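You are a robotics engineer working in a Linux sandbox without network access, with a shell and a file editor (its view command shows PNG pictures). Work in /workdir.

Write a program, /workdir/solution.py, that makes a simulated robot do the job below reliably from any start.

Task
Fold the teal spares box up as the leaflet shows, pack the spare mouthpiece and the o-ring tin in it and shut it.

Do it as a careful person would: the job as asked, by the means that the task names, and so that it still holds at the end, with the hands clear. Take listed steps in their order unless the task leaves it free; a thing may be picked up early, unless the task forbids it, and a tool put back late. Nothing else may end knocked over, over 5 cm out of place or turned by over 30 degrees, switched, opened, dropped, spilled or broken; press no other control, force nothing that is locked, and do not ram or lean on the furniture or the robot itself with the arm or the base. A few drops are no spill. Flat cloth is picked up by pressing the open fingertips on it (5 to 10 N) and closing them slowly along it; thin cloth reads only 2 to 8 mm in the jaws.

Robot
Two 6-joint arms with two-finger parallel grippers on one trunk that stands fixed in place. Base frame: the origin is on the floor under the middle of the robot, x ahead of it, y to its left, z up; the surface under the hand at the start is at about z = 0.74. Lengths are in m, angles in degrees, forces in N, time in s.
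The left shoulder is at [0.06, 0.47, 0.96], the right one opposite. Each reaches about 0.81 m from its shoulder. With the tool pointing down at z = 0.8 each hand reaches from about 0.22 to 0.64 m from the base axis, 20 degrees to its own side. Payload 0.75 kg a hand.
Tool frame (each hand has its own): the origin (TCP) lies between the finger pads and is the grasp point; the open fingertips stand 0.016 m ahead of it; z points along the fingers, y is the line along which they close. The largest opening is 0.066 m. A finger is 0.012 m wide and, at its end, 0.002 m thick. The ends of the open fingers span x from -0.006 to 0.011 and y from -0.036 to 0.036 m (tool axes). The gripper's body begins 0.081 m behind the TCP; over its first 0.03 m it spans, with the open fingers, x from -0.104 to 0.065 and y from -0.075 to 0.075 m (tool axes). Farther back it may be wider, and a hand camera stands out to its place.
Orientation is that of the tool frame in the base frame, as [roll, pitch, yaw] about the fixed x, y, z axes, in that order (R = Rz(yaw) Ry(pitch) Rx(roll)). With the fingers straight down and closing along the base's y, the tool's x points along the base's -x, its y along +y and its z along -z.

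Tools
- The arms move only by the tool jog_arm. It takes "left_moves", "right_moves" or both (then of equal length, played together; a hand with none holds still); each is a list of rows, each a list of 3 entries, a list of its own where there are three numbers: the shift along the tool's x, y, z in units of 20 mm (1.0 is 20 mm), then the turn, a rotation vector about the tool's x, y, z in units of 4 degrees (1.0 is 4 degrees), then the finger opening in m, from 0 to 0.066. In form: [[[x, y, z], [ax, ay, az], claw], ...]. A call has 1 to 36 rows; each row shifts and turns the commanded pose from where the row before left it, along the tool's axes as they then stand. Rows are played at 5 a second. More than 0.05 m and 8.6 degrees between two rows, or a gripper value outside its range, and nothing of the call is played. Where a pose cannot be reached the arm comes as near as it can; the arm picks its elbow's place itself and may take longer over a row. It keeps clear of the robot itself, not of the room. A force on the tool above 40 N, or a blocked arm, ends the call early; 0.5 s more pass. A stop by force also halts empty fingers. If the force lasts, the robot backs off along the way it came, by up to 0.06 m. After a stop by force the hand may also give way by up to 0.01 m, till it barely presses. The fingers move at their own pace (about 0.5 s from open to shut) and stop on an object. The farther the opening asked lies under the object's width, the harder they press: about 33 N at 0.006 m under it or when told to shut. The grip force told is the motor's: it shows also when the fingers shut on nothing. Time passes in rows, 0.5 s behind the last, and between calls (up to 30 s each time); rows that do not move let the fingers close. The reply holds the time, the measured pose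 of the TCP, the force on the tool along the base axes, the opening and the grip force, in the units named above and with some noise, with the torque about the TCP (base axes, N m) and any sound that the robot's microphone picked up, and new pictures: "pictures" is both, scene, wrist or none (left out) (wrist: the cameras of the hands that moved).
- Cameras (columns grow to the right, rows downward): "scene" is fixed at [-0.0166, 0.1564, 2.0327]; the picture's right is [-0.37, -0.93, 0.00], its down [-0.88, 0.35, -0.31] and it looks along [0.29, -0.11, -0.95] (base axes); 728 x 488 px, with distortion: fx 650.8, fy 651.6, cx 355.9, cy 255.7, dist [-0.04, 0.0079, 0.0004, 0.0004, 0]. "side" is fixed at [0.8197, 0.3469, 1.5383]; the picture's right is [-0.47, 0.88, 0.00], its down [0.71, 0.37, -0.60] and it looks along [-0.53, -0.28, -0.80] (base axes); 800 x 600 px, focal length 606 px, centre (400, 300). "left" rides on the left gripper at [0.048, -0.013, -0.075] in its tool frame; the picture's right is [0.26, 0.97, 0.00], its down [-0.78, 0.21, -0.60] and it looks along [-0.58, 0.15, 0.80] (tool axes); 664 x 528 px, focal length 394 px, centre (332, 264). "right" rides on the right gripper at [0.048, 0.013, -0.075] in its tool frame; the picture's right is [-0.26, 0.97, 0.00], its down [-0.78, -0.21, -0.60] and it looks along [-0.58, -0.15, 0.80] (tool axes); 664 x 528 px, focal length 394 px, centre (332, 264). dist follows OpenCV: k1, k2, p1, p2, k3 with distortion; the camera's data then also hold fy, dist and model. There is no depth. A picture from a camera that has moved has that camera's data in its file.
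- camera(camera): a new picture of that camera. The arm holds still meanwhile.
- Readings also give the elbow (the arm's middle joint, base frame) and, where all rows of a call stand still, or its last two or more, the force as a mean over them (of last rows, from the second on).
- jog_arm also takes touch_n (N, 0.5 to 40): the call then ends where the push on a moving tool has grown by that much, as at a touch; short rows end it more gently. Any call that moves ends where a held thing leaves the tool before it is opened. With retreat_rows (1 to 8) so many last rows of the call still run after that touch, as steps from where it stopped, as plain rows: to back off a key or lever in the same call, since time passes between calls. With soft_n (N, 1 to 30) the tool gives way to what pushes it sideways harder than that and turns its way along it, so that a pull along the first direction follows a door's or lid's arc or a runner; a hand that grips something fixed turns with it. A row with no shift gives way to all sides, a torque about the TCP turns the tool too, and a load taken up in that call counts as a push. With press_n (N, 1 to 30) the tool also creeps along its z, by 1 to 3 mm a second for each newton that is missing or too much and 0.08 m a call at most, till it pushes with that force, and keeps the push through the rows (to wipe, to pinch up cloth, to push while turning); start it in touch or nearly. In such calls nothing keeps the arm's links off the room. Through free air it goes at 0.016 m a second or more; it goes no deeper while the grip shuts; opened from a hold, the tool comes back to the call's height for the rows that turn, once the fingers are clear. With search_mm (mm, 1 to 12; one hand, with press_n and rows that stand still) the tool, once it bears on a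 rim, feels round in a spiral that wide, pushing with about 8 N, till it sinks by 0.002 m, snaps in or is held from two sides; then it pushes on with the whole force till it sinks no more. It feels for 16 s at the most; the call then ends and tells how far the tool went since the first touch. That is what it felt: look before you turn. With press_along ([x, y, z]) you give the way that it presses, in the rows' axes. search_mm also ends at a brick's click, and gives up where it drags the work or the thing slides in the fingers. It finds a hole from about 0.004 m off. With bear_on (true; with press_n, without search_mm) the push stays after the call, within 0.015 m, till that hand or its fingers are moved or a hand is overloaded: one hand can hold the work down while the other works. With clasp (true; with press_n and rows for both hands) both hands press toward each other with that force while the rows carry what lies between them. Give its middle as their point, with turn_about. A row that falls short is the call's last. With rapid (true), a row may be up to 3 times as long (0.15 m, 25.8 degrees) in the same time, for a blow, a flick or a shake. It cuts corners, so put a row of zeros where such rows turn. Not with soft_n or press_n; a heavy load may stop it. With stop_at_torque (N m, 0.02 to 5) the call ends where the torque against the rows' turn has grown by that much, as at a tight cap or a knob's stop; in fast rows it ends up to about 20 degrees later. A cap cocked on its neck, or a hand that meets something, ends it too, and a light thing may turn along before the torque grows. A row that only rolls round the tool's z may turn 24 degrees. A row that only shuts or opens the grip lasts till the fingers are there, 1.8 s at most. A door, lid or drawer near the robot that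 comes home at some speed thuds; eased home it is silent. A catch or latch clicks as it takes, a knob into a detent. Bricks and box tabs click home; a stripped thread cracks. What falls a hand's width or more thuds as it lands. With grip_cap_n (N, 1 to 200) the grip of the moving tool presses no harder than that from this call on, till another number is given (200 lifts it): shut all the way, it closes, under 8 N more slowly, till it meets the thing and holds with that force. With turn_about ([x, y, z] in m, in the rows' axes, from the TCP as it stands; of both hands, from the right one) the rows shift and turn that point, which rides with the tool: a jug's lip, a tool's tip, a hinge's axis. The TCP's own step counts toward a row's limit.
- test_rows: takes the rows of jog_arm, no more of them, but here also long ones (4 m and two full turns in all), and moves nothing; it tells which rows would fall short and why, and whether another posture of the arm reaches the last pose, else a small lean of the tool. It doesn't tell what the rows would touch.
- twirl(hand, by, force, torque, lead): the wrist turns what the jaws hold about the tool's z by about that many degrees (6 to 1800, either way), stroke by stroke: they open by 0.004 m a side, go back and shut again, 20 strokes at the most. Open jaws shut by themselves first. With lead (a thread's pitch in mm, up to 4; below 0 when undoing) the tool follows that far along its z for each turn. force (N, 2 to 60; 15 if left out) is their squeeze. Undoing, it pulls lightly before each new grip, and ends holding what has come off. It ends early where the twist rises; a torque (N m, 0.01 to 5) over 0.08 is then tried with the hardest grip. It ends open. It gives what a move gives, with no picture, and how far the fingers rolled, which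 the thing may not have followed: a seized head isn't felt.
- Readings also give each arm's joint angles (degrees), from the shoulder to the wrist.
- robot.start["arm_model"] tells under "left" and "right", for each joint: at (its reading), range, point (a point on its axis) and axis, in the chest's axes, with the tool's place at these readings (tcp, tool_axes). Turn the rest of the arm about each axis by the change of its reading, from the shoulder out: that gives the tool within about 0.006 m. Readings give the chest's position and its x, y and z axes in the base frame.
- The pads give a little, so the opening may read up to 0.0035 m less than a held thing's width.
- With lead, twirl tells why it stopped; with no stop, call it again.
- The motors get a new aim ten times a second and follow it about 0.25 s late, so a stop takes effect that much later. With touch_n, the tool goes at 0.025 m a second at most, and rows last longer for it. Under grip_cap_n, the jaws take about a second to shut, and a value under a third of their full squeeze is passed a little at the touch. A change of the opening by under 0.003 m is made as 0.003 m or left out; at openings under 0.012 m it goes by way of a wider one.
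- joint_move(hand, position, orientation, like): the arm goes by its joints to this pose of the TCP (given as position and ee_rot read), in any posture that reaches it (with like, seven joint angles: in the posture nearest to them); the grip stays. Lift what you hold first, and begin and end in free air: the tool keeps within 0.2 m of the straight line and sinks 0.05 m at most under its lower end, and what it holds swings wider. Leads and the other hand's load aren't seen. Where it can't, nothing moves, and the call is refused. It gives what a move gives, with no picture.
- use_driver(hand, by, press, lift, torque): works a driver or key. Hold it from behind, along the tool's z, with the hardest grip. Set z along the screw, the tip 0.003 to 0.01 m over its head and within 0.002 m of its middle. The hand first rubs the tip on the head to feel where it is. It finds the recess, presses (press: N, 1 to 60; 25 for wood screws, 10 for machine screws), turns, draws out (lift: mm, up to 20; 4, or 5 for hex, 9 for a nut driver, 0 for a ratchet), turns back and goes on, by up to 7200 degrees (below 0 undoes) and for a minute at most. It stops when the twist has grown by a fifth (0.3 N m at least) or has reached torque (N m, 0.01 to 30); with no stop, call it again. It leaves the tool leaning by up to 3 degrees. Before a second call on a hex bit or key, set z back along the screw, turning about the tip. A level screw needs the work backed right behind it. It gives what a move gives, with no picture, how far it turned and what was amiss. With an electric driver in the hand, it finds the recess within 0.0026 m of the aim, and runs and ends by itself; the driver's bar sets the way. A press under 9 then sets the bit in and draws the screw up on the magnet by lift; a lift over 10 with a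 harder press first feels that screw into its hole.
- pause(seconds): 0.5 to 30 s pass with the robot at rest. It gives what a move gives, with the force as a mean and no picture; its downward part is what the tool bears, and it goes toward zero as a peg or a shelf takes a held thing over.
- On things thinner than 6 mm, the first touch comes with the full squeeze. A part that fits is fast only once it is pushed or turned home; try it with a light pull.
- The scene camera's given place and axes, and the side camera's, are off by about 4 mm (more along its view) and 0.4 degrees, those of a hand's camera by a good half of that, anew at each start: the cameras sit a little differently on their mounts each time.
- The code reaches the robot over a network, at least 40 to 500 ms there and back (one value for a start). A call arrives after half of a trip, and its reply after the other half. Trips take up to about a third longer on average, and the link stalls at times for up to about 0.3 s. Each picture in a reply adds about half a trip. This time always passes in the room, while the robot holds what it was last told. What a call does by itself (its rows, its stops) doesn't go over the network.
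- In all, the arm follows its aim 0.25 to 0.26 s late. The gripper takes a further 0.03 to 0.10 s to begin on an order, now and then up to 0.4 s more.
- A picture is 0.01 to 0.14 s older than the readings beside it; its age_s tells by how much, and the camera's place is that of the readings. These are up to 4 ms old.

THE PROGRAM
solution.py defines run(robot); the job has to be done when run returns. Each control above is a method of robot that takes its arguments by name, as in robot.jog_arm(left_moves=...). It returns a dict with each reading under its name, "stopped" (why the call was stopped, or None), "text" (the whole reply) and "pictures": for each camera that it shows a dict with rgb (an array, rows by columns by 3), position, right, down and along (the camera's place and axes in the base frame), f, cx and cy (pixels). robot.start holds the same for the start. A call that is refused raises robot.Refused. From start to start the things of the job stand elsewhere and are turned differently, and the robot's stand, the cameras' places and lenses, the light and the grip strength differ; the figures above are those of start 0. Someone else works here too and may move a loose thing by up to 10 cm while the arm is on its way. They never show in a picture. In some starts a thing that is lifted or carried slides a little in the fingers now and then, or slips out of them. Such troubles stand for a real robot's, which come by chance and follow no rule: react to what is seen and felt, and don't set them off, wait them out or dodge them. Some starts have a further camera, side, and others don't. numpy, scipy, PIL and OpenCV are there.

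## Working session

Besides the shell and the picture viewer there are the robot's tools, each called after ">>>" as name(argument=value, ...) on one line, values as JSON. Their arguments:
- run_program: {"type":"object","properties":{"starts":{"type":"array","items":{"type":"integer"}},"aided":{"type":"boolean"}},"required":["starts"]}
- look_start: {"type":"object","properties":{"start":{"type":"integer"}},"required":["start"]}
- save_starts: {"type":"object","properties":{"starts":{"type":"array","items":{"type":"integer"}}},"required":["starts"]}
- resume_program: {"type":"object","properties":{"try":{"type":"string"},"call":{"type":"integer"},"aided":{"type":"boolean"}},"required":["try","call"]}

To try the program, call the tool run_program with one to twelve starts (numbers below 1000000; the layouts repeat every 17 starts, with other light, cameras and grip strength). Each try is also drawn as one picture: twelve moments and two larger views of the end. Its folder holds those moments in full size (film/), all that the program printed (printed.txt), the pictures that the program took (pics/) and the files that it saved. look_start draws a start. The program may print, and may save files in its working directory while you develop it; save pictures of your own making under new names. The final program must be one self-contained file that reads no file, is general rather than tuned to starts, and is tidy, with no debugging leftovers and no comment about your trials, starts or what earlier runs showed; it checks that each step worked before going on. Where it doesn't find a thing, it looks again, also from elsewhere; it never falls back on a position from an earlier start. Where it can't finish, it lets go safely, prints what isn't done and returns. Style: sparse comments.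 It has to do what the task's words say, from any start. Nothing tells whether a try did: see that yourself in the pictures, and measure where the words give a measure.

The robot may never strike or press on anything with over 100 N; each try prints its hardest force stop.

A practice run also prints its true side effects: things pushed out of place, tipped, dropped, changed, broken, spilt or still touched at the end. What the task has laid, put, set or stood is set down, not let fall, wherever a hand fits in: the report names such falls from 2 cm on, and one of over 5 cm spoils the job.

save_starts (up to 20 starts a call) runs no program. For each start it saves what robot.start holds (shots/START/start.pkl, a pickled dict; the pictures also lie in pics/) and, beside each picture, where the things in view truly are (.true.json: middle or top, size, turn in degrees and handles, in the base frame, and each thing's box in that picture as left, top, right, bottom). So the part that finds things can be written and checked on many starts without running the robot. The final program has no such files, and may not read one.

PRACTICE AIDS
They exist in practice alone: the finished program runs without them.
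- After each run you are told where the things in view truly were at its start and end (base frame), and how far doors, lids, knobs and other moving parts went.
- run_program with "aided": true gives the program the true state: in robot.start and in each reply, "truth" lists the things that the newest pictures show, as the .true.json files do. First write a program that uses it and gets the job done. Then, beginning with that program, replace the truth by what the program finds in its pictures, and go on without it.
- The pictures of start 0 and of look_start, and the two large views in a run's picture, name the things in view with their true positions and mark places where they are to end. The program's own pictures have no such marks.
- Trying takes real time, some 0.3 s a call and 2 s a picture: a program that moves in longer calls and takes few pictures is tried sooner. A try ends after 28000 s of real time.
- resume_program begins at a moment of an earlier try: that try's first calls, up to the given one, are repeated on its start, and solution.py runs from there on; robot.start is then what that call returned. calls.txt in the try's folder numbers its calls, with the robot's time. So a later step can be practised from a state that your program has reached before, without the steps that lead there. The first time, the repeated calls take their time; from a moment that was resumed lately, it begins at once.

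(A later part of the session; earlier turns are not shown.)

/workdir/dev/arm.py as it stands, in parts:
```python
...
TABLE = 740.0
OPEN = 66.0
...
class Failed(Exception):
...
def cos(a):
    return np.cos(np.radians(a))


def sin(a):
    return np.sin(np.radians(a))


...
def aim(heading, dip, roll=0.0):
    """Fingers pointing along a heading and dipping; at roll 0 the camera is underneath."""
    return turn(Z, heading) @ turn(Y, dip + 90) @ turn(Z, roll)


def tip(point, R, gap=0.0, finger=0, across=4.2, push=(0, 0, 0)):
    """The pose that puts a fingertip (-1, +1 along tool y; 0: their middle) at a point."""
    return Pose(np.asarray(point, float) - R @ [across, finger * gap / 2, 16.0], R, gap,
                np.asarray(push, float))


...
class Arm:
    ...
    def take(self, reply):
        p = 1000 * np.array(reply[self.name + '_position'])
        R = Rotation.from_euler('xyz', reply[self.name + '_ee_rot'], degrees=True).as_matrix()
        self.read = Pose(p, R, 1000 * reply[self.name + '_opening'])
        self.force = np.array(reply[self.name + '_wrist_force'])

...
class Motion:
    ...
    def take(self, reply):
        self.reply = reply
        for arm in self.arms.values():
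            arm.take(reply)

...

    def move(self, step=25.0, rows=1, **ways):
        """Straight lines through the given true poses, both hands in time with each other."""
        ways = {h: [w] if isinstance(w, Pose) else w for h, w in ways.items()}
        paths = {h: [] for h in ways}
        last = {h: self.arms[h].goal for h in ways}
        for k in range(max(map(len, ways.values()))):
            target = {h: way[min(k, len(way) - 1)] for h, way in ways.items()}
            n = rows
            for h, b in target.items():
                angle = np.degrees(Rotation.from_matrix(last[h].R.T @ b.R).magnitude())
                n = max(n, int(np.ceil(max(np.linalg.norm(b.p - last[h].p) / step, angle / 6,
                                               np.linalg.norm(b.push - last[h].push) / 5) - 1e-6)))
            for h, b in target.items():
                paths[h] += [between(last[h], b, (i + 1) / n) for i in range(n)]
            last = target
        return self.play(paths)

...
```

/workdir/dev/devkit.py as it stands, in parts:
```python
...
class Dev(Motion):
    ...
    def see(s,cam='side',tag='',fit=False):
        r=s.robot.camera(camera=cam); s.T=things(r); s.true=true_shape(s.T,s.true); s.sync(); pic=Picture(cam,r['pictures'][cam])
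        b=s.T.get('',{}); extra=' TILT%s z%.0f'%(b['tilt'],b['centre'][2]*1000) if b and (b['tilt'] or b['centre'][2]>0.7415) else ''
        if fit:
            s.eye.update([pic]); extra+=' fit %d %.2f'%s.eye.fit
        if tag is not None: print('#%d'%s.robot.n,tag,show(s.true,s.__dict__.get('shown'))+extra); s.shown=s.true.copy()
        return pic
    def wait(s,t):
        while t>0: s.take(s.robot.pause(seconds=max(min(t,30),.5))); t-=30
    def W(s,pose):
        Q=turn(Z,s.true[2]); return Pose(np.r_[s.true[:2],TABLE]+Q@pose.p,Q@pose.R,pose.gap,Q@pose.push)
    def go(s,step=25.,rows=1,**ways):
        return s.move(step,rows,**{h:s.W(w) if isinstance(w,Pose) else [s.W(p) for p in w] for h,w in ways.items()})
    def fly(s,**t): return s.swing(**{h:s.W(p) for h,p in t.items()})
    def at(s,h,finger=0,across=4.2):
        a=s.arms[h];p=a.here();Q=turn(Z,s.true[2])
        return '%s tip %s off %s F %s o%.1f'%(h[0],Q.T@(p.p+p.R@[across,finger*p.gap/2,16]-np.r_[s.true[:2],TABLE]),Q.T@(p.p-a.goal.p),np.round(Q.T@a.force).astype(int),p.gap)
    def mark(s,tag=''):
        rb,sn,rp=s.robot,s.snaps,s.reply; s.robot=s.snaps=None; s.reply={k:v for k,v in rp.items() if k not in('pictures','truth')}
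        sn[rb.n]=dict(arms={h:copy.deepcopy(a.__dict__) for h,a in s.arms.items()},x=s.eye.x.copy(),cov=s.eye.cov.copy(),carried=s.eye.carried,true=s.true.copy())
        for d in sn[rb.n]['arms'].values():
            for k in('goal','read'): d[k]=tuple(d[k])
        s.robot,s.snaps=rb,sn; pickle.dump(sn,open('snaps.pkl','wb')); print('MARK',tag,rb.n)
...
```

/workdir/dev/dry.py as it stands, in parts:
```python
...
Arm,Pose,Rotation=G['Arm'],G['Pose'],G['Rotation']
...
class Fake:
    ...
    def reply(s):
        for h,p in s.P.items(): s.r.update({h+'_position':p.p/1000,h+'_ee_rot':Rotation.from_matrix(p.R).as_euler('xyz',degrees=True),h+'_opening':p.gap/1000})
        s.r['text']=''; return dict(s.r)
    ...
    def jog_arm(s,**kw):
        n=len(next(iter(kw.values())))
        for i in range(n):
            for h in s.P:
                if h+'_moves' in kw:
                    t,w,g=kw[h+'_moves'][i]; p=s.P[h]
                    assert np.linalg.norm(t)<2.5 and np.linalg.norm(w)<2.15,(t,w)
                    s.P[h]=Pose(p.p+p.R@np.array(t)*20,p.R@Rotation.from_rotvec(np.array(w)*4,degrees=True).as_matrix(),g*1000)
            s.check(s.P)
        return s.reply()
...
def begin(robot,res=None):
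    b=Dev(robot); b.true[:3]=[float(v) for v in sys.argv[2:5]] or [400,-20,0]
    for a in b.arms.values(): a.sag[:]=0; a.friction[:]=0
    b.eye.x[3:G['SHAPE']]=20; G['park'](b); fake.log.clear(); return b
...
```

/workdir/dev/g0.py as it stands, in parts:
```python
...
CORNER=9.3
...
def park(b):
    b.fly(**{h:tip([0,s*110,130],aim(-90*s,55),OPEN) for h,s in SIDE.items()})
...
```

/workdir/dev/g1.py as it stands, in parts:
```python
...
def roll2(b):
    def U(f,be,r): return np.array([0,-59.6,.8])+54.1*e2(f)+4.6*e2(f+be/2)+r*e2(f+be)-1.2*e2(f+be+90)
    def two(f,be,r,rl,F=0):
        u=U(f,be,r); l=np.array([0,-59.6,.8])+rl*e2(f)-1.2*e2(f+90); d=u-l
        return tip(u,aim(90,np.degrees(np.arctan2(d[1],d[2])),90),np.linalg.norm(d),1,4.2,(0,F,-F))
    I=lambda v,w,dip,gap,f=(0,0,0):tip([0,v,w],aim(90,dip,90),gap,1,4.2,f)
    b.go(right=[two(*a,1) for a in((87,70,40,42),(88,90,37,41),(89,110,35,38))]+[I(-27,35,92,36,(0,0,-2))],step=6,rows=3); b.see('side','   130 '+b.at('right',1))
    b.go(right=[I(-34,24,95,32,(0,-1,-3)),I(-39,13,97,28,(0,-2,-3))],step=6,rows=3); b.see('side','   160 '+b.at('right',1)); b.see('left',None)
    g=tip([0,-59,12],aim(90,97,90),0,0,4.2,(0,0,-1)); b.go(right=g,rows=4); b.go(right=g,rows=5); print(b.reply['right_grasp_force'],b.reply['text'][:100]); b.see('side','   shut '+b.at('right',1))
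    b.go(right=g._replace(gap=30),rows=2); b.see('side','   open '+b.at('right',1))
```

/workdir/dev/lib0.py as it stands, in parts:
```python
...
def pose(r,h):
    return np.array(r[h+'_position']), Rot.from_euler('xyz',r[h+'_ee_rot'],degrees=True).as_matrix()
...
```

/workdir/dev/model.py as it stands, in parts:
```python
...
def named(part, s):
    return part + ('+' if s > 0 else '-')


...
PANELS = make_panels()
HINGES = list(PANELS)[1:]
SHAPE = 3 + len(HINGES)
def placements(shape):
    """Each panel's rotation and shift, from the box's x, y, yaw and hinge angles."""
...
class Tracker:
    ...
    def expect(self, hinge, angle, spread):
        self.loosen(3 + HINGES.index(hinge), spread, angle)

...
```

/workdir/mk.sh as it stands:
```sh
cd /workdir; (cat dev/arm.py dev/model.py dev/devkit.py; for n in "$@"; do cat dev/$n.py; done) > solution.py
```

View /workdir/tmp/a.png

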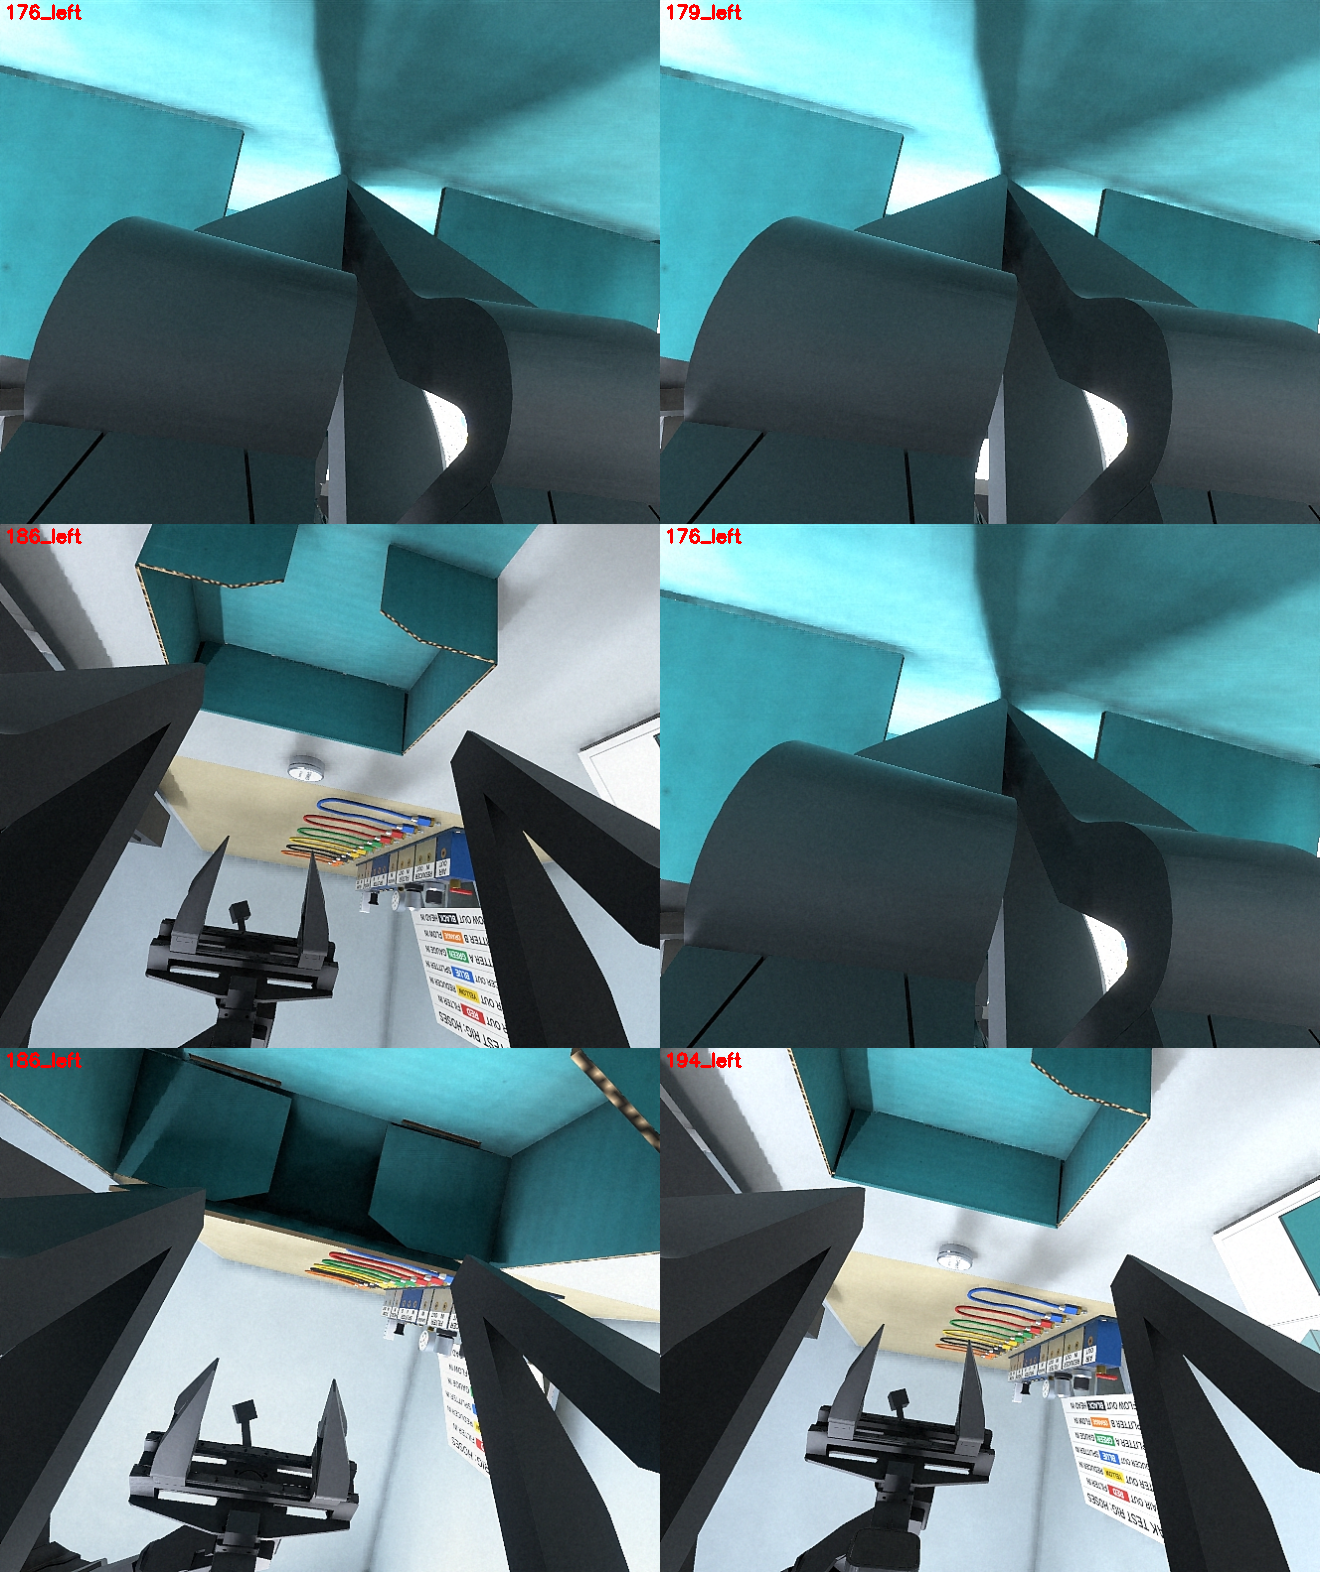

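```bash
cd /workdir; python3 - <<'EOF'
s=open('/workdir/dev/arm.py').read()
s=s.replace('''    def move(self, step''','''    def grip(self, hand, gap, force=200):
        """Moves the fingers alone; they press no harder than the force from now on."""
        arm = self.arms[hand]
        arm.goal = arm.goal._replace(gap=gap)
        self.take(self.robot.jog_arm(**{hand + '_moves': [[[0, 0, 0], [0, 0, 0], gap / 1000]] * 3}, grip_cap_n=force))
        return arm.read.gap

    def move(self, step''')
open('/workdir/dev/arm.py','w').write(s)
s=open('/workdir/dev/g1.py').read()
i=s.index("    g=tip([0,-59,12]")
s=s[:i].replace("; b.see('left',None)","")+'''    b.mark('low')
'''
open('/workdir/dev/g1.py','w').write(s)
s=open('/workdir/dev/dry.py').read()
s=s.replace("        n=len(next(iter(kw.values())))","        n=len(next(iter(kw.values())))")
open('/workdir/dev/dry.py','w').write(s)
EOF
cat > dev/f4.py <<'EOF'
RES=('022_start0',135)
def main(robot):
    b=begin(robot,RES); roll2(b)
    def rep(t): g=b.reply['right_grasp_force']; b.see('side',None); print(t,g,b.at('right',1),[round(b.eye[k],1) for k in('front','top','inner','front ear+')])
    b.grip('right',28,8); g=tip([0,-59,12],aim(90,97,90),0,0,4.2,(0,0,-1)); b.go(right=g,rows=6); rep('go')
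    for f in(8,14,30,14,9,6,4): b.grip('right',0,f); rep(f)
    b.grip('right',30); rep('open')
EOF
sh mk.sh g0 g1 f4
```

```text
(no output)
```

>>> resume_program(try="022_start0", call=135, aided=true)

```text
start 0: the program ran to its end; ended at 489 s after 23 calls; force stops 0; side effects: parcel is still touched; parcel inner is still touched; picture: runs/027_start0/film.png
truly, at the start (base frame, m): teal spares box middle [0.359, -0.031, 0.741], turned -12.0 degrees; spare mouthpiece middle [0.379, 0.291, 0.749], turned 10.0 degrees; teal spares box inside top [0.359, -0.029, 0.742], turned -12.0 degrees; o-ring tin middle [0.393, -0.251, 0.748], turned -88.0 degrees; teal spares box lid middle [0.395, 0.135, 0.741], turned to -0.0 degrees (shut 90.0, open 0.0); teal spares box lid flap middle [0.412, 0.212, 0.741], turned to -0.0 degrees (shut 90.0, open 0.0); teal spares box left lid wing middle [0.301, 0.159, 0.741], turned to 0.0 degrees (shut 90.0, open 0.0); teal spares box back wall middle [0.378, 0.054, 0.741], turned to -0.0 degrees (shut 90.0, open 0.0); teal spares box right lid wing middle [0.491, 0.118, 0.741], turned to 0.0 degrees (shut 90.0, open 0.0); teal spares box inner wall middle [0.328, -0.172, 0.741], turned to -0.0 degrees (shut 90.0, open 0.0); teal spares box wall top middle [0.334, -0.144, 0.741], turned to -0.0 degrees (shut 90.0, open 0.0); teal spares box left back ear middle [0.272, 0.076, 0.741], turned to 0.0 degrees (shut 90.0, open 0.0); teal spares box front wall middle [0.341, -0.115, 0.741], turned to -0.0 degrees (shut 90.0, open 0.0); teal spares box right front ear middle [0.446, -0.138, 0.741], turned to -0.0 degrees (shut 90.0, open 0.0); teal spares box right back ear middle [0.483, 0.031,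 0.741], turned to 0.0 degrees (shut 90.0, open 0.0); teal spares box left front ear middle [0.235, -0.092, 0.741], turned to -0.0 degrees (shut 90.0, open 0.0)
truly, at the end (base frame, m): teal spares box middle [0.363, 0.002, 0.741], turned 0.0 degrees; spare mouthpiece middle [0.379, 0.291, 0.749], turned 10.0 degrees; teal spares box inside top [0.363, 0.003, 0.742], turned 0.0 degrees; o-ring tin middle [0.393, -0.251, 0.748], turned -88.0 degrees; teal spares box front wall middle [0.363, -0.058, 0.768], turned to 88.9 degrees (shut 90.0, open 0.0); teal spares box inner wall middle [0.363, -0.046, 0.771], turned to 91.8 degrees (shut 90.0, open 0.0); teal spares box wall top middle [0.363, -0.056, 0.796], turned to 72.2 degrees (shut 90.0, open 0.0); teal spares box back wall middle [0.364, 0.089, 0.741], turned to 0.4 degrees (shut 90.0, open 0.0); teal spares box right back ear middle [0.416, 0.06, 0.768], turned to 88.5 degrees (shut 90.0, open 0.0); teal spares box left back ear middle [0.311, 0.061, 0.768], turned to 86.8 degrees (shut 90.0, open 0.0); teal spares box right side middle [0.445, 0.002, 0.768], turned to 88.7 degrees (shut 90.0, open 0.0); teal spares box left side middle [0.282, 0.003, 0.768], turned to 88.7 degrees (shut 90.0, open 0.0); teal spares box lid middle [0.364, 0.172, 0.741], turned to -0.4 degrees (shut 90.0, open 0.0); teal spares box right lid wing middle [0.462, 0.174, 0.741], turned to 0.3 degrees (shut 90.0, open 0.0); teal spares box left lid wing middle [0.267, 0.176, 0.741], turned to 0.4 degrees (shut 90.0, open 0.0); teal spares box lid flap middle [0.365, 0.251, 0.741], turned to 0.2 degrees (shut 90.0, open 0.0)
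truly, parts that move: teal spares box lid turns from 90 (shut) to 0 (open) degrees: -0 at the start, -0.5 to -0 on the way, -0.4 at the end; teal spares box lid flap turns from 90 (shut) to 0 (open) degrees: -0 at the start, -0 to 0.2 on the way, 0.2 at the end; teal spares box left lid wing turns from 90 (shut) to 0 (open) degrees: 0 at the start, 0 to 0.4 on the way, 0.4 at the end; teal spares box back wall turns from 90 (shut) to 0 (open) degrees: -0 at the start, -0 to 0.5 on the way, 0.4 at the end; teal spares box right lid wing turns from 90 (shut) to 0 (open) degrees: 0 at the start, 0 to 0.3 on the way, 0.3 at the end; teal spares box inner wall turns from 90 (shut) to 0 (open) degrees: -0 at the start, -0 to 108.4 on the way, 91.8 at the end; teal spares box wall top turns from 90 (shut) to 0 (open) degrees: -0 at the start, -0 to 101.5 on the way, 72.2 at the end; teal spares box left back ear turns from 90 (shut) to 0 (open) degrees: 0 at the start, 0 to 86.8 on the way, 86.8 at the end
#137    130 r tip [  0.3 -27.   36. ] off [0.3 0.1 0.8] F [-2 -3  4] o35.6 [363.9 1.4 -0.0] FW90 WT100 IW21 S+90 F+91 B+89 S-90 F-91 B-87
#139    160 r tip [ -0.1 -41.2  11.2] off [ 0.  -2.8 -1.8] F [-3 -3  3] o29.2 WT102 IW60
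MARK low 139
go 6.5 r tip [  0.1 -44.5  12. ] off [-0.8  4.3  1.1] F [5 5 1] o18.7 [np.float64(89.2), np.float64(95.9), np.float64(68.6), np.float64(90.9)]
8 6.3 r tip [ -0.1 -44.5  12. ] off [-1.   4.2  1.1] F [5 6 0] o18.7 [np.float64(89.2), np.float64(95.7), np.float64(68.9), np.float64(90.9)]
14 12.0 r tip [ -0.1 -47.7  13. ] off [-1.2  2.6  1.9] F [2 4 0] o15.1 [np.float64(89.6), np.float64(83.7), np.float64(85.2), np.float64(90.9)]
30 23.8 r tip [ -0.  -56.3  13.8] off [-1.1  0.7  2.2] F [2 2 0] o6.1 [np.float64(90.3), np.float64(71.9), np.float64(108.4), np.float64(90.9)]
14 23.3 r tip [ -0.  -56.3  13.8] off [-1.1  0.7  2.2] F [2 2 0] o6.1 [np.float64(90.3), np.float64(71.9), np.float64(108.4), np.float64(90.9)]
9 23.9 r tip [ -0.  -56.3  13.9] off [-1.1  0.7  2.3] F [2 3 0] o6.1 [np.float64(90.3), np.float64(71.9), np.float64(108.4), np.float64(90.9)]
6 23.5 r tip [ -0.1 -56.3  13.9] off [-1.2  0.7  2.3] F [1 1 0] o6.1 [np.float64(90.3), np.float64(71.9), np.float64(108.4), np.float64(90.9)]
4 23.9 r tip [ -0.1 -56.3  14. ] off [-1.2  0.7  2.4] F [1 1 0] o6.1 [np.float64(90.3), np.float64(71.9), np.float64(108.4), np.float64(90.9)]
open 0.3 r tip [ -1.  -43.9  12.7] off [-1.9  1.   2.4] F [0 2 0] o30.2 [np.float64(88.9), np.float64(72.2), np.float64(91.8), np.float64(90.9)]
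```

```bash
cd /workdir; cat > dev/f4.py <<'EOF'
RES=('027_start0',139)
def main(robot):
    b=begin(robot,RES)
    def rep(t): g=b.reply['right_grasp_force']; b.see('side',None); print(t,g,b.at('right',1),[float(round(b.eye[k],1)) for k in('front','top','inner','front ear+')])
    g=tip([0,-59,12],aim(90,97,90),0,0,4.2,(0,0,-1)); b.go(right=g,rows=8); b.grip('right',0); rep('go')
    for f in(8,16,22,28): b.go(right=g._replace(push=np.array([0,0,-f])),rows=3); rep(f)
    b.go(right=g._replace(push=np.array([0,0,-10]))); b.grip('right',30); rep('open')
EOF
sh mk.sh g0 g1 f4
```

```text
(no output)
```

>>> resume_program(try="027_start0", call=139, aided=true)

```text
start 0: the program ran to its end; ended at 487 s after 14 calls; force stops 0; side effects: parcel is still touched; picture: runs/028_start0/film.png
truly, at the start (base frame, m): teal spares box middle [0.359, -0.031, 0.741], turned -12.0 degrees; spare mouthpiece middle [0.379, 0.291, 0.749], turned 10.0 degrees; teal spares box inside top [0.359, -0.029, 0.742], turned -12.0 degrees; o-ring tin middle [0.393, -0.251, 0.748], turned -88.0 degrees; teal spares box lid middle [0.395, 0.135, 0.741], turned to -0.0 degrees (shut 90.0, open 0.0); teal spares box lid flap middle [0.412, 0.212, 0.741], turned to -0.0 degrees (shut 90.0, open 0.0); teal spares box left lid wing middle [0.301, 0.159, 0.741], turned to 0.0 degrees (shut 90.0, open 0.0); teal spares box back wall middle [0.378, 0.054, 0.741], turned to -0.0 degrees (shut 90.0, open 0.0); teal spares box right lid wing middle [0.491, 0.118, 0.741], turned to 0.0 degrees (shut 90.0, open 0.0); teal spares box inner wall middle [0.328, -0.172, 0.741], turned to -0.0 degrees (shut 90.0, open 0.0); teal spares box wall top middle [0.334,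 -0.144, 0.741], turned to -0.0 degrees (shut 90.0, open 0.0); teal spares box left back ear middle [0.272, 0.076, 0.741], turned to 0.0 degrees (shut 90.0, open 0.0); teal spares box front wall middle [0.341, -0.115, 0.741], turned to -0.0 degrees (shut 90.0, open 0.0); teal spares box right front ear middle [0.446, -0.138, 0.741], turned to -0.0 degrees (shut 90.0, open 0.0); teal spares box right back ear middle [0.483, 0.031, 0.741], turned to 0.0 degrees (shut 90.0, open 0.0); teal spares box left front ear middle [0.235, -0.092, 0.741], turned to -0.0 degrees (shut 90.0, open 0.0)
truly, at the end (base frame, m): teal spares box middle [0.363, 0.002, 0.741], turned 0.0 degrees; spare mouthpiece middle [0.379, 0.291, 0.749], turned 10.0 degrees; teal spares box inside top [0.363, 0.003, 0.742], turned 0.0 degrees; o-ring tin middle [0.393, -0.251, 0.748], turned -88.0 degrees; teal spares box front wall middle [0.363, -0.058, 0.768], turned to 89.5 degrees (shut 90.0, open 0.0); teal spares box inner wall middle [0.363, -0.053, 0.769], turned to 92.6 degrees (shut 90.0, open 0.0); teal spares box wall top middle [0.363, -0.055, 0.795], turned to 86.6 degrees (shut 90.0, open 0.0); teal spares box back wall middle [0.364, 0.089, 0.741], turned to 0.4 degrees (shut 90.0, open 0.0); teal spares box right back ear middle [0.416, 0.06, 0.768], turned to 88.6 degrees (shut 90.0, open 0.0); teal spares box left back ear middle [0.311, 0.061, 0.768], turned to 86.8 degrees (shut 90.0, open 0.0); teal spares box right side middle [0.445, 0.002, 0.768], turned to 89.1 degrees (shut 90.0, open 0.0); teal spares box left side middle [0.282, 0.002, 0.768], turned to 89.1 degrees (shut 90.0, open 0.0); teal spares box lid middle [0.364, 0.172, 0.741], turned to -0.4 degrees (shut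 90.0, open 0.0); teal spares box right lid wing middle [0.461, 0.175, 0.741], turned to 0.3 degrees (shut 90.0, open 0.0); teal spares box left lid wing middle [0.266, 0.175, 0.741], turned to 0.4 degrees (shut 90.0, open 0.0); teal spares box lid flap middle [0.364, 0.251, 0.741], turned to 0.2 degrees (shut 90.0, open 0.0)
truly, parts that move: teal spares box lid turns from 90 (shut) to 0 (open) degrees: -0 at the start, -0.4 to -0 on the way, -0.4 at the end; teal spares box lid flap turns from 90 (shut) to 0 (open) degrees: -0 at the start, -0 to 0.2 on the way, 0.2 at the end; teal spares box left lid wing turns from 90 (shut) to 0 (open) degrees: 0 at the start, 0 to 0.4 on the way, 0.4 at the end; teal spares box back wall turns from 90 (shut) to 0 (open) degrees: -0 at the start, -0 to 0.8 on the way, 0.4 at the end; teal spares box right lid wing turns from 90 (shut) to 0 (open) degrees: 0 at the start, 0 to 0.3 on the way, 0.3 at the end; teal spares box inner wall turns from 90 (shut) to 0 (open) degrees: -0 at the start, -0 to 108.6 on the way, 92.6 at the end; teal spares box wall top turns from 90 (shut) to 0 (open) degrees: -0 at the start, -0 to 101.5 on the way, 86.6 at the end; teal spares box left back ear turns from 90 (shut) to 0 (open) degrees: 0 at the start, 0 to 86.8 on the way, 86.8 at the end
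go 18.4 r tip [ -0.2 -56.2  14. ] off [-0.1  0.9  2.4] F [2 4 1] o6.1 [90.4, 71.7, 108.5, 90.9]
8 18.5 r tip [ -0.2 -56.1  13.7] off [-0.2 -0.5  2.1] F [ 1 -1 17] o6.5 [90.4, 72.0, 108.2, 90.9]
16 18.8 r tip [  0.  -56.   13.1] off [ 0.  -0.3  1.5] F [ 1  0 24] o6.5 [90.4, 79.1, 101.4, 90.9]
   TEXT heard: click, click
22 19.5 r tip [ -0.4 -56.1  10.7] off [-0.4 -0.5 -0.9] F [ 3  3 27] o6.5 [90.4, 87.5, 93.0, 90.9]
28 19.7 r tip [ -1.4 -56.2   5. ] off [-1.3 -0.6 -6.6] F [ 6  7 28] o6.5 [90.4, 87.9, 92.6, 90.9]
open 0.0 r tip [ -2.4 -45.7   3.5] off [-3.1 -1.8 -6.6] F [1 1 0] o30.2 [89.5, 86.6, 92.6, 90.9]
```

```bash
cd /workdir
cat >> dev/g1.py <<'EOF'
def latch(b):
    g=tip([0,-59,14],aim(90,97,90),0,0,4.2,(0,0,-1)); b.go(right=g,rows=8); b.grip('right',0); n=0
    for f in(12,17,21,25,29):
        b.go(right=g._replace(push=np.array([0,0,-f])),rows=3); n+=b.reply['text'].count('click')
        if n>=2: break
    b.go(right=g._replace(push=np.array([0,0,-5]))); b.grip('right',26); b.see('side','latched %d N'%f)
    b.go(right=tip([0,-57,80],aim(90,90,90),26),left=[tip([0,42,1],aim(-90,41),0,0,CORNER),tip([0,85,60],aim(-90,48),0,0,CORNER)]); park(b)
EOF
cat > dev/f4.py <<'EOF'
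RES=('027_start0',139)
def main(robot):
    b=begin(robot,RES); latch(b); b.see('side','x'); b.mark('latched')
    G=lambda w,gap:tip([0,-57.3,w],aim(90,60),gap)
    b.fly(right=G(90,0)); b.go(right=[G(58,0),G(55,0)._replace(push=np.array([0,0,-10]))],step=5)
    s=e=1;r=31;n='back ear+'
    def P(a,gap=0,w=37): return tip([s*(81-r*sin(a)),e*(57.2+r*cos(a)),w],aim(s*e*(a-90),90),gap)
    b.fly(left=P(88,30,85)); b.go(left=P(88,30))
    for top,dw in((70,0),(50,0),(30,0),(90,0),(90,8),(120,8),(45,8),(90,8)):
        a0=b.eye[n]; b.go(left=P(a0,30)); b.grip('left',0); b.go(left=[P(a) for a in np.linspace(a0,top,8)]); b.wait(dw)
        m=(a0+top)/2; b.go(left=[P(a) for a in np.linspace(top,m,4)]); b.grip('left',50); b.see('side','%d %d'%(top,dw))
EOF
python3 dev/dry.py g0,g1,f4 364 0 0; sh mk.sh g0 g1 f4
```

```text
('latch[0]', 37) {'ltab': 3, 'lftab': -12}
('main', 0) {'hh': 2}
leaflet foot must lie beyond x=440
```

>>> resume_program(try="027_start0", call=139, aided=true)

```text
start 0: the program ran to its end; ended at 602 s after 66 calls; force stops 0; side effects: none; picture: runs/029_start0/film.png
truly, at the start (base frame, m): teal spares box middle [0.359, -0.031, 0.741], turned -12.0 degrees; spare mouthpiece middle [0.379, 0.291, 0.749], turned 10.0 degrees; teal spares box inside top [0.359, -0.029, 0.742], turned -12.0 degrees; o-ring tin middle [0.393, -0.251, 0.748], turned -88.0 degrees; teal spares box lid middle [0.395, 0.135, 0.741], turned to -0.0 degrees (shut 90.0, open 0.0); teal spares box lid flap middle [0.412, 0.212, 0.741], turned to -0.0 degrees (shut 90.0, open 0.0); teal spares box left lid wing middle [0.301, 0.159, 0.741], turned to 0.0 degrees (shut 90.0, open 0.0); teal spares box back wall middle [0.378, 0.054, 0.741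], turned to -0.0 degrees (shut 90.0, open 0.0); teal spares box right lid wing middle [0.491, 0.118, 0.741], turned to 0.0 degrees (shut 90.0, open 0.0); teal spares box inner wall middle [0.328, -0.172, 0.741], turned to -0.0 degrees (shut 90.0, open 0.0); teal spares box wall top middle [0.334, -0.144, 0.741], turned to -0.0 degrees (shut 90.0, open 0.0); teal spares box left back ear middle [0.272, 0.076, 0.741], turned to 0.0 degrees (shut 90.0, open 0.0); teal spares box front wall middle [0.341, -0.115, 0.741], turned to -0.0 degrees (shut 90.0, open 0.0); teal spares box right front ear middle [0.446, -0.138, 0.741], turned to -0.0 degrees (shut 90.0, open 0.0); teal spares box right back ear middle [0.483, 0.031, 0.741], turned to 0.0 degrees (shut 90.0, open 0.0); teal spares box left front ear middle [0.235, -0.092, 0.741], turned to -0.0 degrees (shut 90.0, open 0.0)
truly, at the end (base frame, m): teal spares box middle [0.367, 0.01, 0.741], turned 2.0 degrees; spare mouthpiece middle [0.379, 0.296, 0.749], turned -1.0 degrees; teal spares box inside top [0.367, 0.012, 0.742], turned 2.0 degrees; o-ring tin middle [0.393, -0.251, 0.748], turned -88.0 degrees; teal spares box right back ear middle [0.418, 0.077, 0.768], turned to 74.3 degrees (shut 90.0, open 0.0); teal spares box wall top middle [0.369, -0.047, 0.795], turned to 87.5 degrees (shut 90.0, open 0.0); teal spares box front wall middle [0.369, -0.049, 0.768], turned to 89.5 degrees (shut 90.0, open 0.0); teal spares box inner wall middle [0.369, -0.044, 0.769], turned to 91.7 degrees (shut 90.0, open 0.0); teal spares box right side middle [0.448, 0.013, 0.768], turned to 89.5 degrees (shut 90.0, open 0.0); teal spares box back wall middle [0.364, 0.097, 0.741], turned to 0.0 degrees (shut 90.0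, open 0.0); teal spares box left side middle [0.285, 0.008, 0.768], turned to 89.5 degrees (shut 90.0, open 0.0); teal spares box left back ear middle [0.312, 0.067, 0.768], turned to 86.5 degrees (shut 90.0, open 0.0); teal spares box right lid wing middle [0.458, 0.187, 0.741], turned to 0.3 degrees (shut 90.0, open 0.0); teal spares box lid middle [0.361, 0.18, 0.741], turned to -0.0 degrees (shut 90.0, open 0.0); teal spares box left lid wing middle [0.263, 0.18, 0.741], turned to 0.3 degrees (shut 90.0, open 0.0); teal spares box lid flap middle [0.358, 0.259, 0.741], turned to 0.2 degrees (shut 90.0, open 0.0)
truly, parts that move: teal spares box lid turns from 90 (shut) to 0 (open) degrees: -0 at the start, -0.4 to 0.1 on the way, -0 at the end; teal spares box lid flap turns from 90 (shut) to 0 (open) degrees: -0 at the start, -0 to 0.2 on the way, 0.2 at the end; teal spares box left lid wing turns from 90 (shut) to 0 (open) degrees: 0 at the start, 0 to 0.4 on the way, 0.3 at the end; teal spares box back wall turns from 90 (shut) to 0 (open) degrees: -0 at the start, -1.3 to 0.8 on the way, 0 at the end; teal spares box right lid wing turns from 90 (shut) to 0 (open) degrees: 0 at the start, 0 to 0.3 on the way, 0.3 at the end; teal spares box inner wall turns from 90 (shut) to 0 (open) degrees: -0 at the start, -0 to 102.9 on the way, 91.7 at the end; teal spares box wall top turns from 90 (shut) to 0 (open) degrees: -0 at the start, -0 to 101.5 on the way, 87.5 at the end; teal spares box left back ear turns from 90 (shut) to 0 (open) degrees: 0 at the start, 0 to 86.8 on the way, 86.5 at the end
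   TEXT heard: click, click
#146 latched 17 N [363.6 2.7 -0.2] FW90 WT87 IW92 S+90 F+91 B+89 S-90 F-91 B-87
#149 x 
MARK latched 149
#159 70 0 [363.8 4.5 0.2] WT88 BW-1 B+79
#165 50 0 S+89 B+72
#171 30 0 BW-0 B+58
#177 90 0 BW-1 S+90 B+73
#184 90 8 [363.2 7.4 0.6] S+89 B+75
#191 120 8 [363.0 7.9 1.2]  TILT1 z742
#198 45 8 [366.4 9.8 1.4] BW-0 B+60 B-86
#205 90 8 [366.9 10.4 2.0] S+90 B+74
```

```bash
cd /workdir
cat > dev/g2.py <<'EOF'
def on(panel,pose,**angles):
    sh=np.zeros(SHAPE)
    for k,a in angles.items(): sh[3+HINGES.index(k)]=a
    R,t=[m[list(PANELS).index(panel)] for m in placements(sh)]
    return Pose(R@pose.p+t-TABLE*Z,R@pose.R,pose.gap,R@pose.push)
def hold_front(b,to=None):
    G=lambda w,gap,f=0:tip([0,-57.3,w],aim(90,88,90),gap,0,4.2,(0,0,-f))
    b.fly(right=G(85,30)); b.go(right=G(30,30)); b.grip('right',0)
    if to is not None:
        a=b.true[:3].copy(); way=[]
        for t in np.linspace(0,1,10): b.true[:3]=a+t*(to-a); way.append(b.W(G(30,0)))
        b.move(right=way); b.see('side','slid')
    b.go(right=G(30,0,6))
def lift_flap(b,F=4,N=2.5,up=36):
    R=aim(-90,78,-90); e=lambda a:np.array([0,cos(a),sin(a)])
    P=lambda v,w,f=(0,0,0):tip([0,v,w],R,OPEN,1,4.2,f)
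    b.fly(left=P(282,50))
    for k in range(3):
        b.go(left=[P(280,15),P(277,3)]); b.go(left=[P(276,0),P(276,-.5,(0,0,-N))],step=2,rows=2)
        b.go(left=[P(271.7,-.5,(0,-N,-N)),P(271.7,-.5,(0,-F-N/2,-N))],step=2,rows=2); print(b.at('left',1))
        b.go(left=[P(225.5+46.2*cos(a),46.2*sin(a)-.5,-F*e(a)+(0.6+a/40)*e(a+90)) for a in np.linspace(0,up,6)]); b.see('side','   lift '+b.at('left',1))
        b.go(left=[P(272,34),P(284,28)]); b.see('side','   set')
        if b.eye['flap']>4: break
    else: raise Failed('no lift')
def FL(bk,l,f,gap=0,depth=18,n=0): return on('flap',tip([0,271.7-depth,n],aim(-90,0,-90),gap),back=bk,lid=l,flap=f)
def back_up(b):
    P=lambda v,w,dip,gap:tip([0,v,w],aim(-90,dip,-90),gap,1,4.2)
    b.go(left=[P(284,20,52,40),P(278,1.5,52,40)]); b.go(left=[P(264,1.5,52,40),P(257,12,45,40),P(252,30,34,30),FL(10,4,12,20,n=8)],step=6); b.see('side','   scoop')
    b.go(left=FL(10,4,12,0),rows=4); b.see('side','   pinch '+b.at('left'))
    b.go(left=[FL(a,.4*a,np.interp(a,[10,40],[12,0])) for a in np.linspace(10,89,14)]); b.see('side','   up '+b.at('left')); b.wait(6)
    b.go(left=[FL(a,np.interp(a,[56,89],[21,36]),0) for a in np.linspace(89,56,6)]); b.grip('left',40); b.go(left=FL(56,21,0,40,-25)); b.see('side','back')
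def wing(b,s,top=153,dwell=7,tilt=15,r=38,d=78):
    n=named('wing',s); bk,l=b.eye['back'],b.eye['lid']
    def P(a,gap=0,out=0): 
        p=tip([s*(77.5+r),113.7+d,0],aim(-90-s*tilt,0,-90*s),gap)
        return on(n,p._replace(p=p.p-out*p.R[:,2]),back=bk,lid=l,**{n:a})
    a0=b.eye[n]; b.fly(left=P(a0,44,95)); b.go(left=P(a0,44)); b.grip('left',0); b.see('side','   pinch '+b.at('left'))
    b.go(left=[P(a) for a in np.linspace(a0,top,16)]); b.see('side','   top '+b.at('left')); b.wait(dwell)
    b.go(left=[P(a) for a in np.linspace(top,95,7)]); b.grip('left',24); b.go(left=P(95,24,95)); b.see('side',n)
def flap(b,top=108,dwell=7):
    bk,l,f=b.eye['back'],b.eye['lid'],b.eye['flap']
    b.fly(left=FL(bk,l,f,44,-35)); b.go(left=FL(bk,l,f,44)); b.grip('left',0)
    mix=lambda a,c,n:[FL(*(np.array(a)+t*(np.array(c)-a))) for t in np.linspace(0,1,n)]
    b.go(left=mix((bk,l,f),(3,22,top),14)); b.see('side','   top '+b.at('left')); b.wait(dwell)
    b.go(left=mix((3,22,top),(30,15,68),8)); b.grip('left',30); b.go(left=FL(30,15,68,30,-25)); b.see('side','flap')
EOF
cat > dev/f5.py <<'EOF'
RES=('029_start0',149)
def main(robot):
    b=begin(robot,RES); hold_front(b,np.array([360,-45,0.])); lift_flap(b); b.mark('lifted'); back_up(b); b.mark('back')
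    if hasattr(b,'dry'): b.eye.x[3:SHAPE]=0; b.eye.expect('back',56,1); b.eye.expect('lid',21,1)
    for s in(1,-1): wing(b,s)
    b.mark('wings'); flap(b); b.mark('flap')
EOF
python3 dev/dry.py g0,g1,g2,f5 364 0 0; sh mk.sh g0 g1 g2 f5
```

```text
FAILED the left hand cannot reach
('lift_flap[4]', 19) {'lftab': -10}
('lift_flap[4]', 20) {'lftab': -10}
('lift_flap[4]', 21) {'lftab': -10}
('back_up[]', 28) {'lftab': -8}
leaflet foot must lie beyond x=420
```

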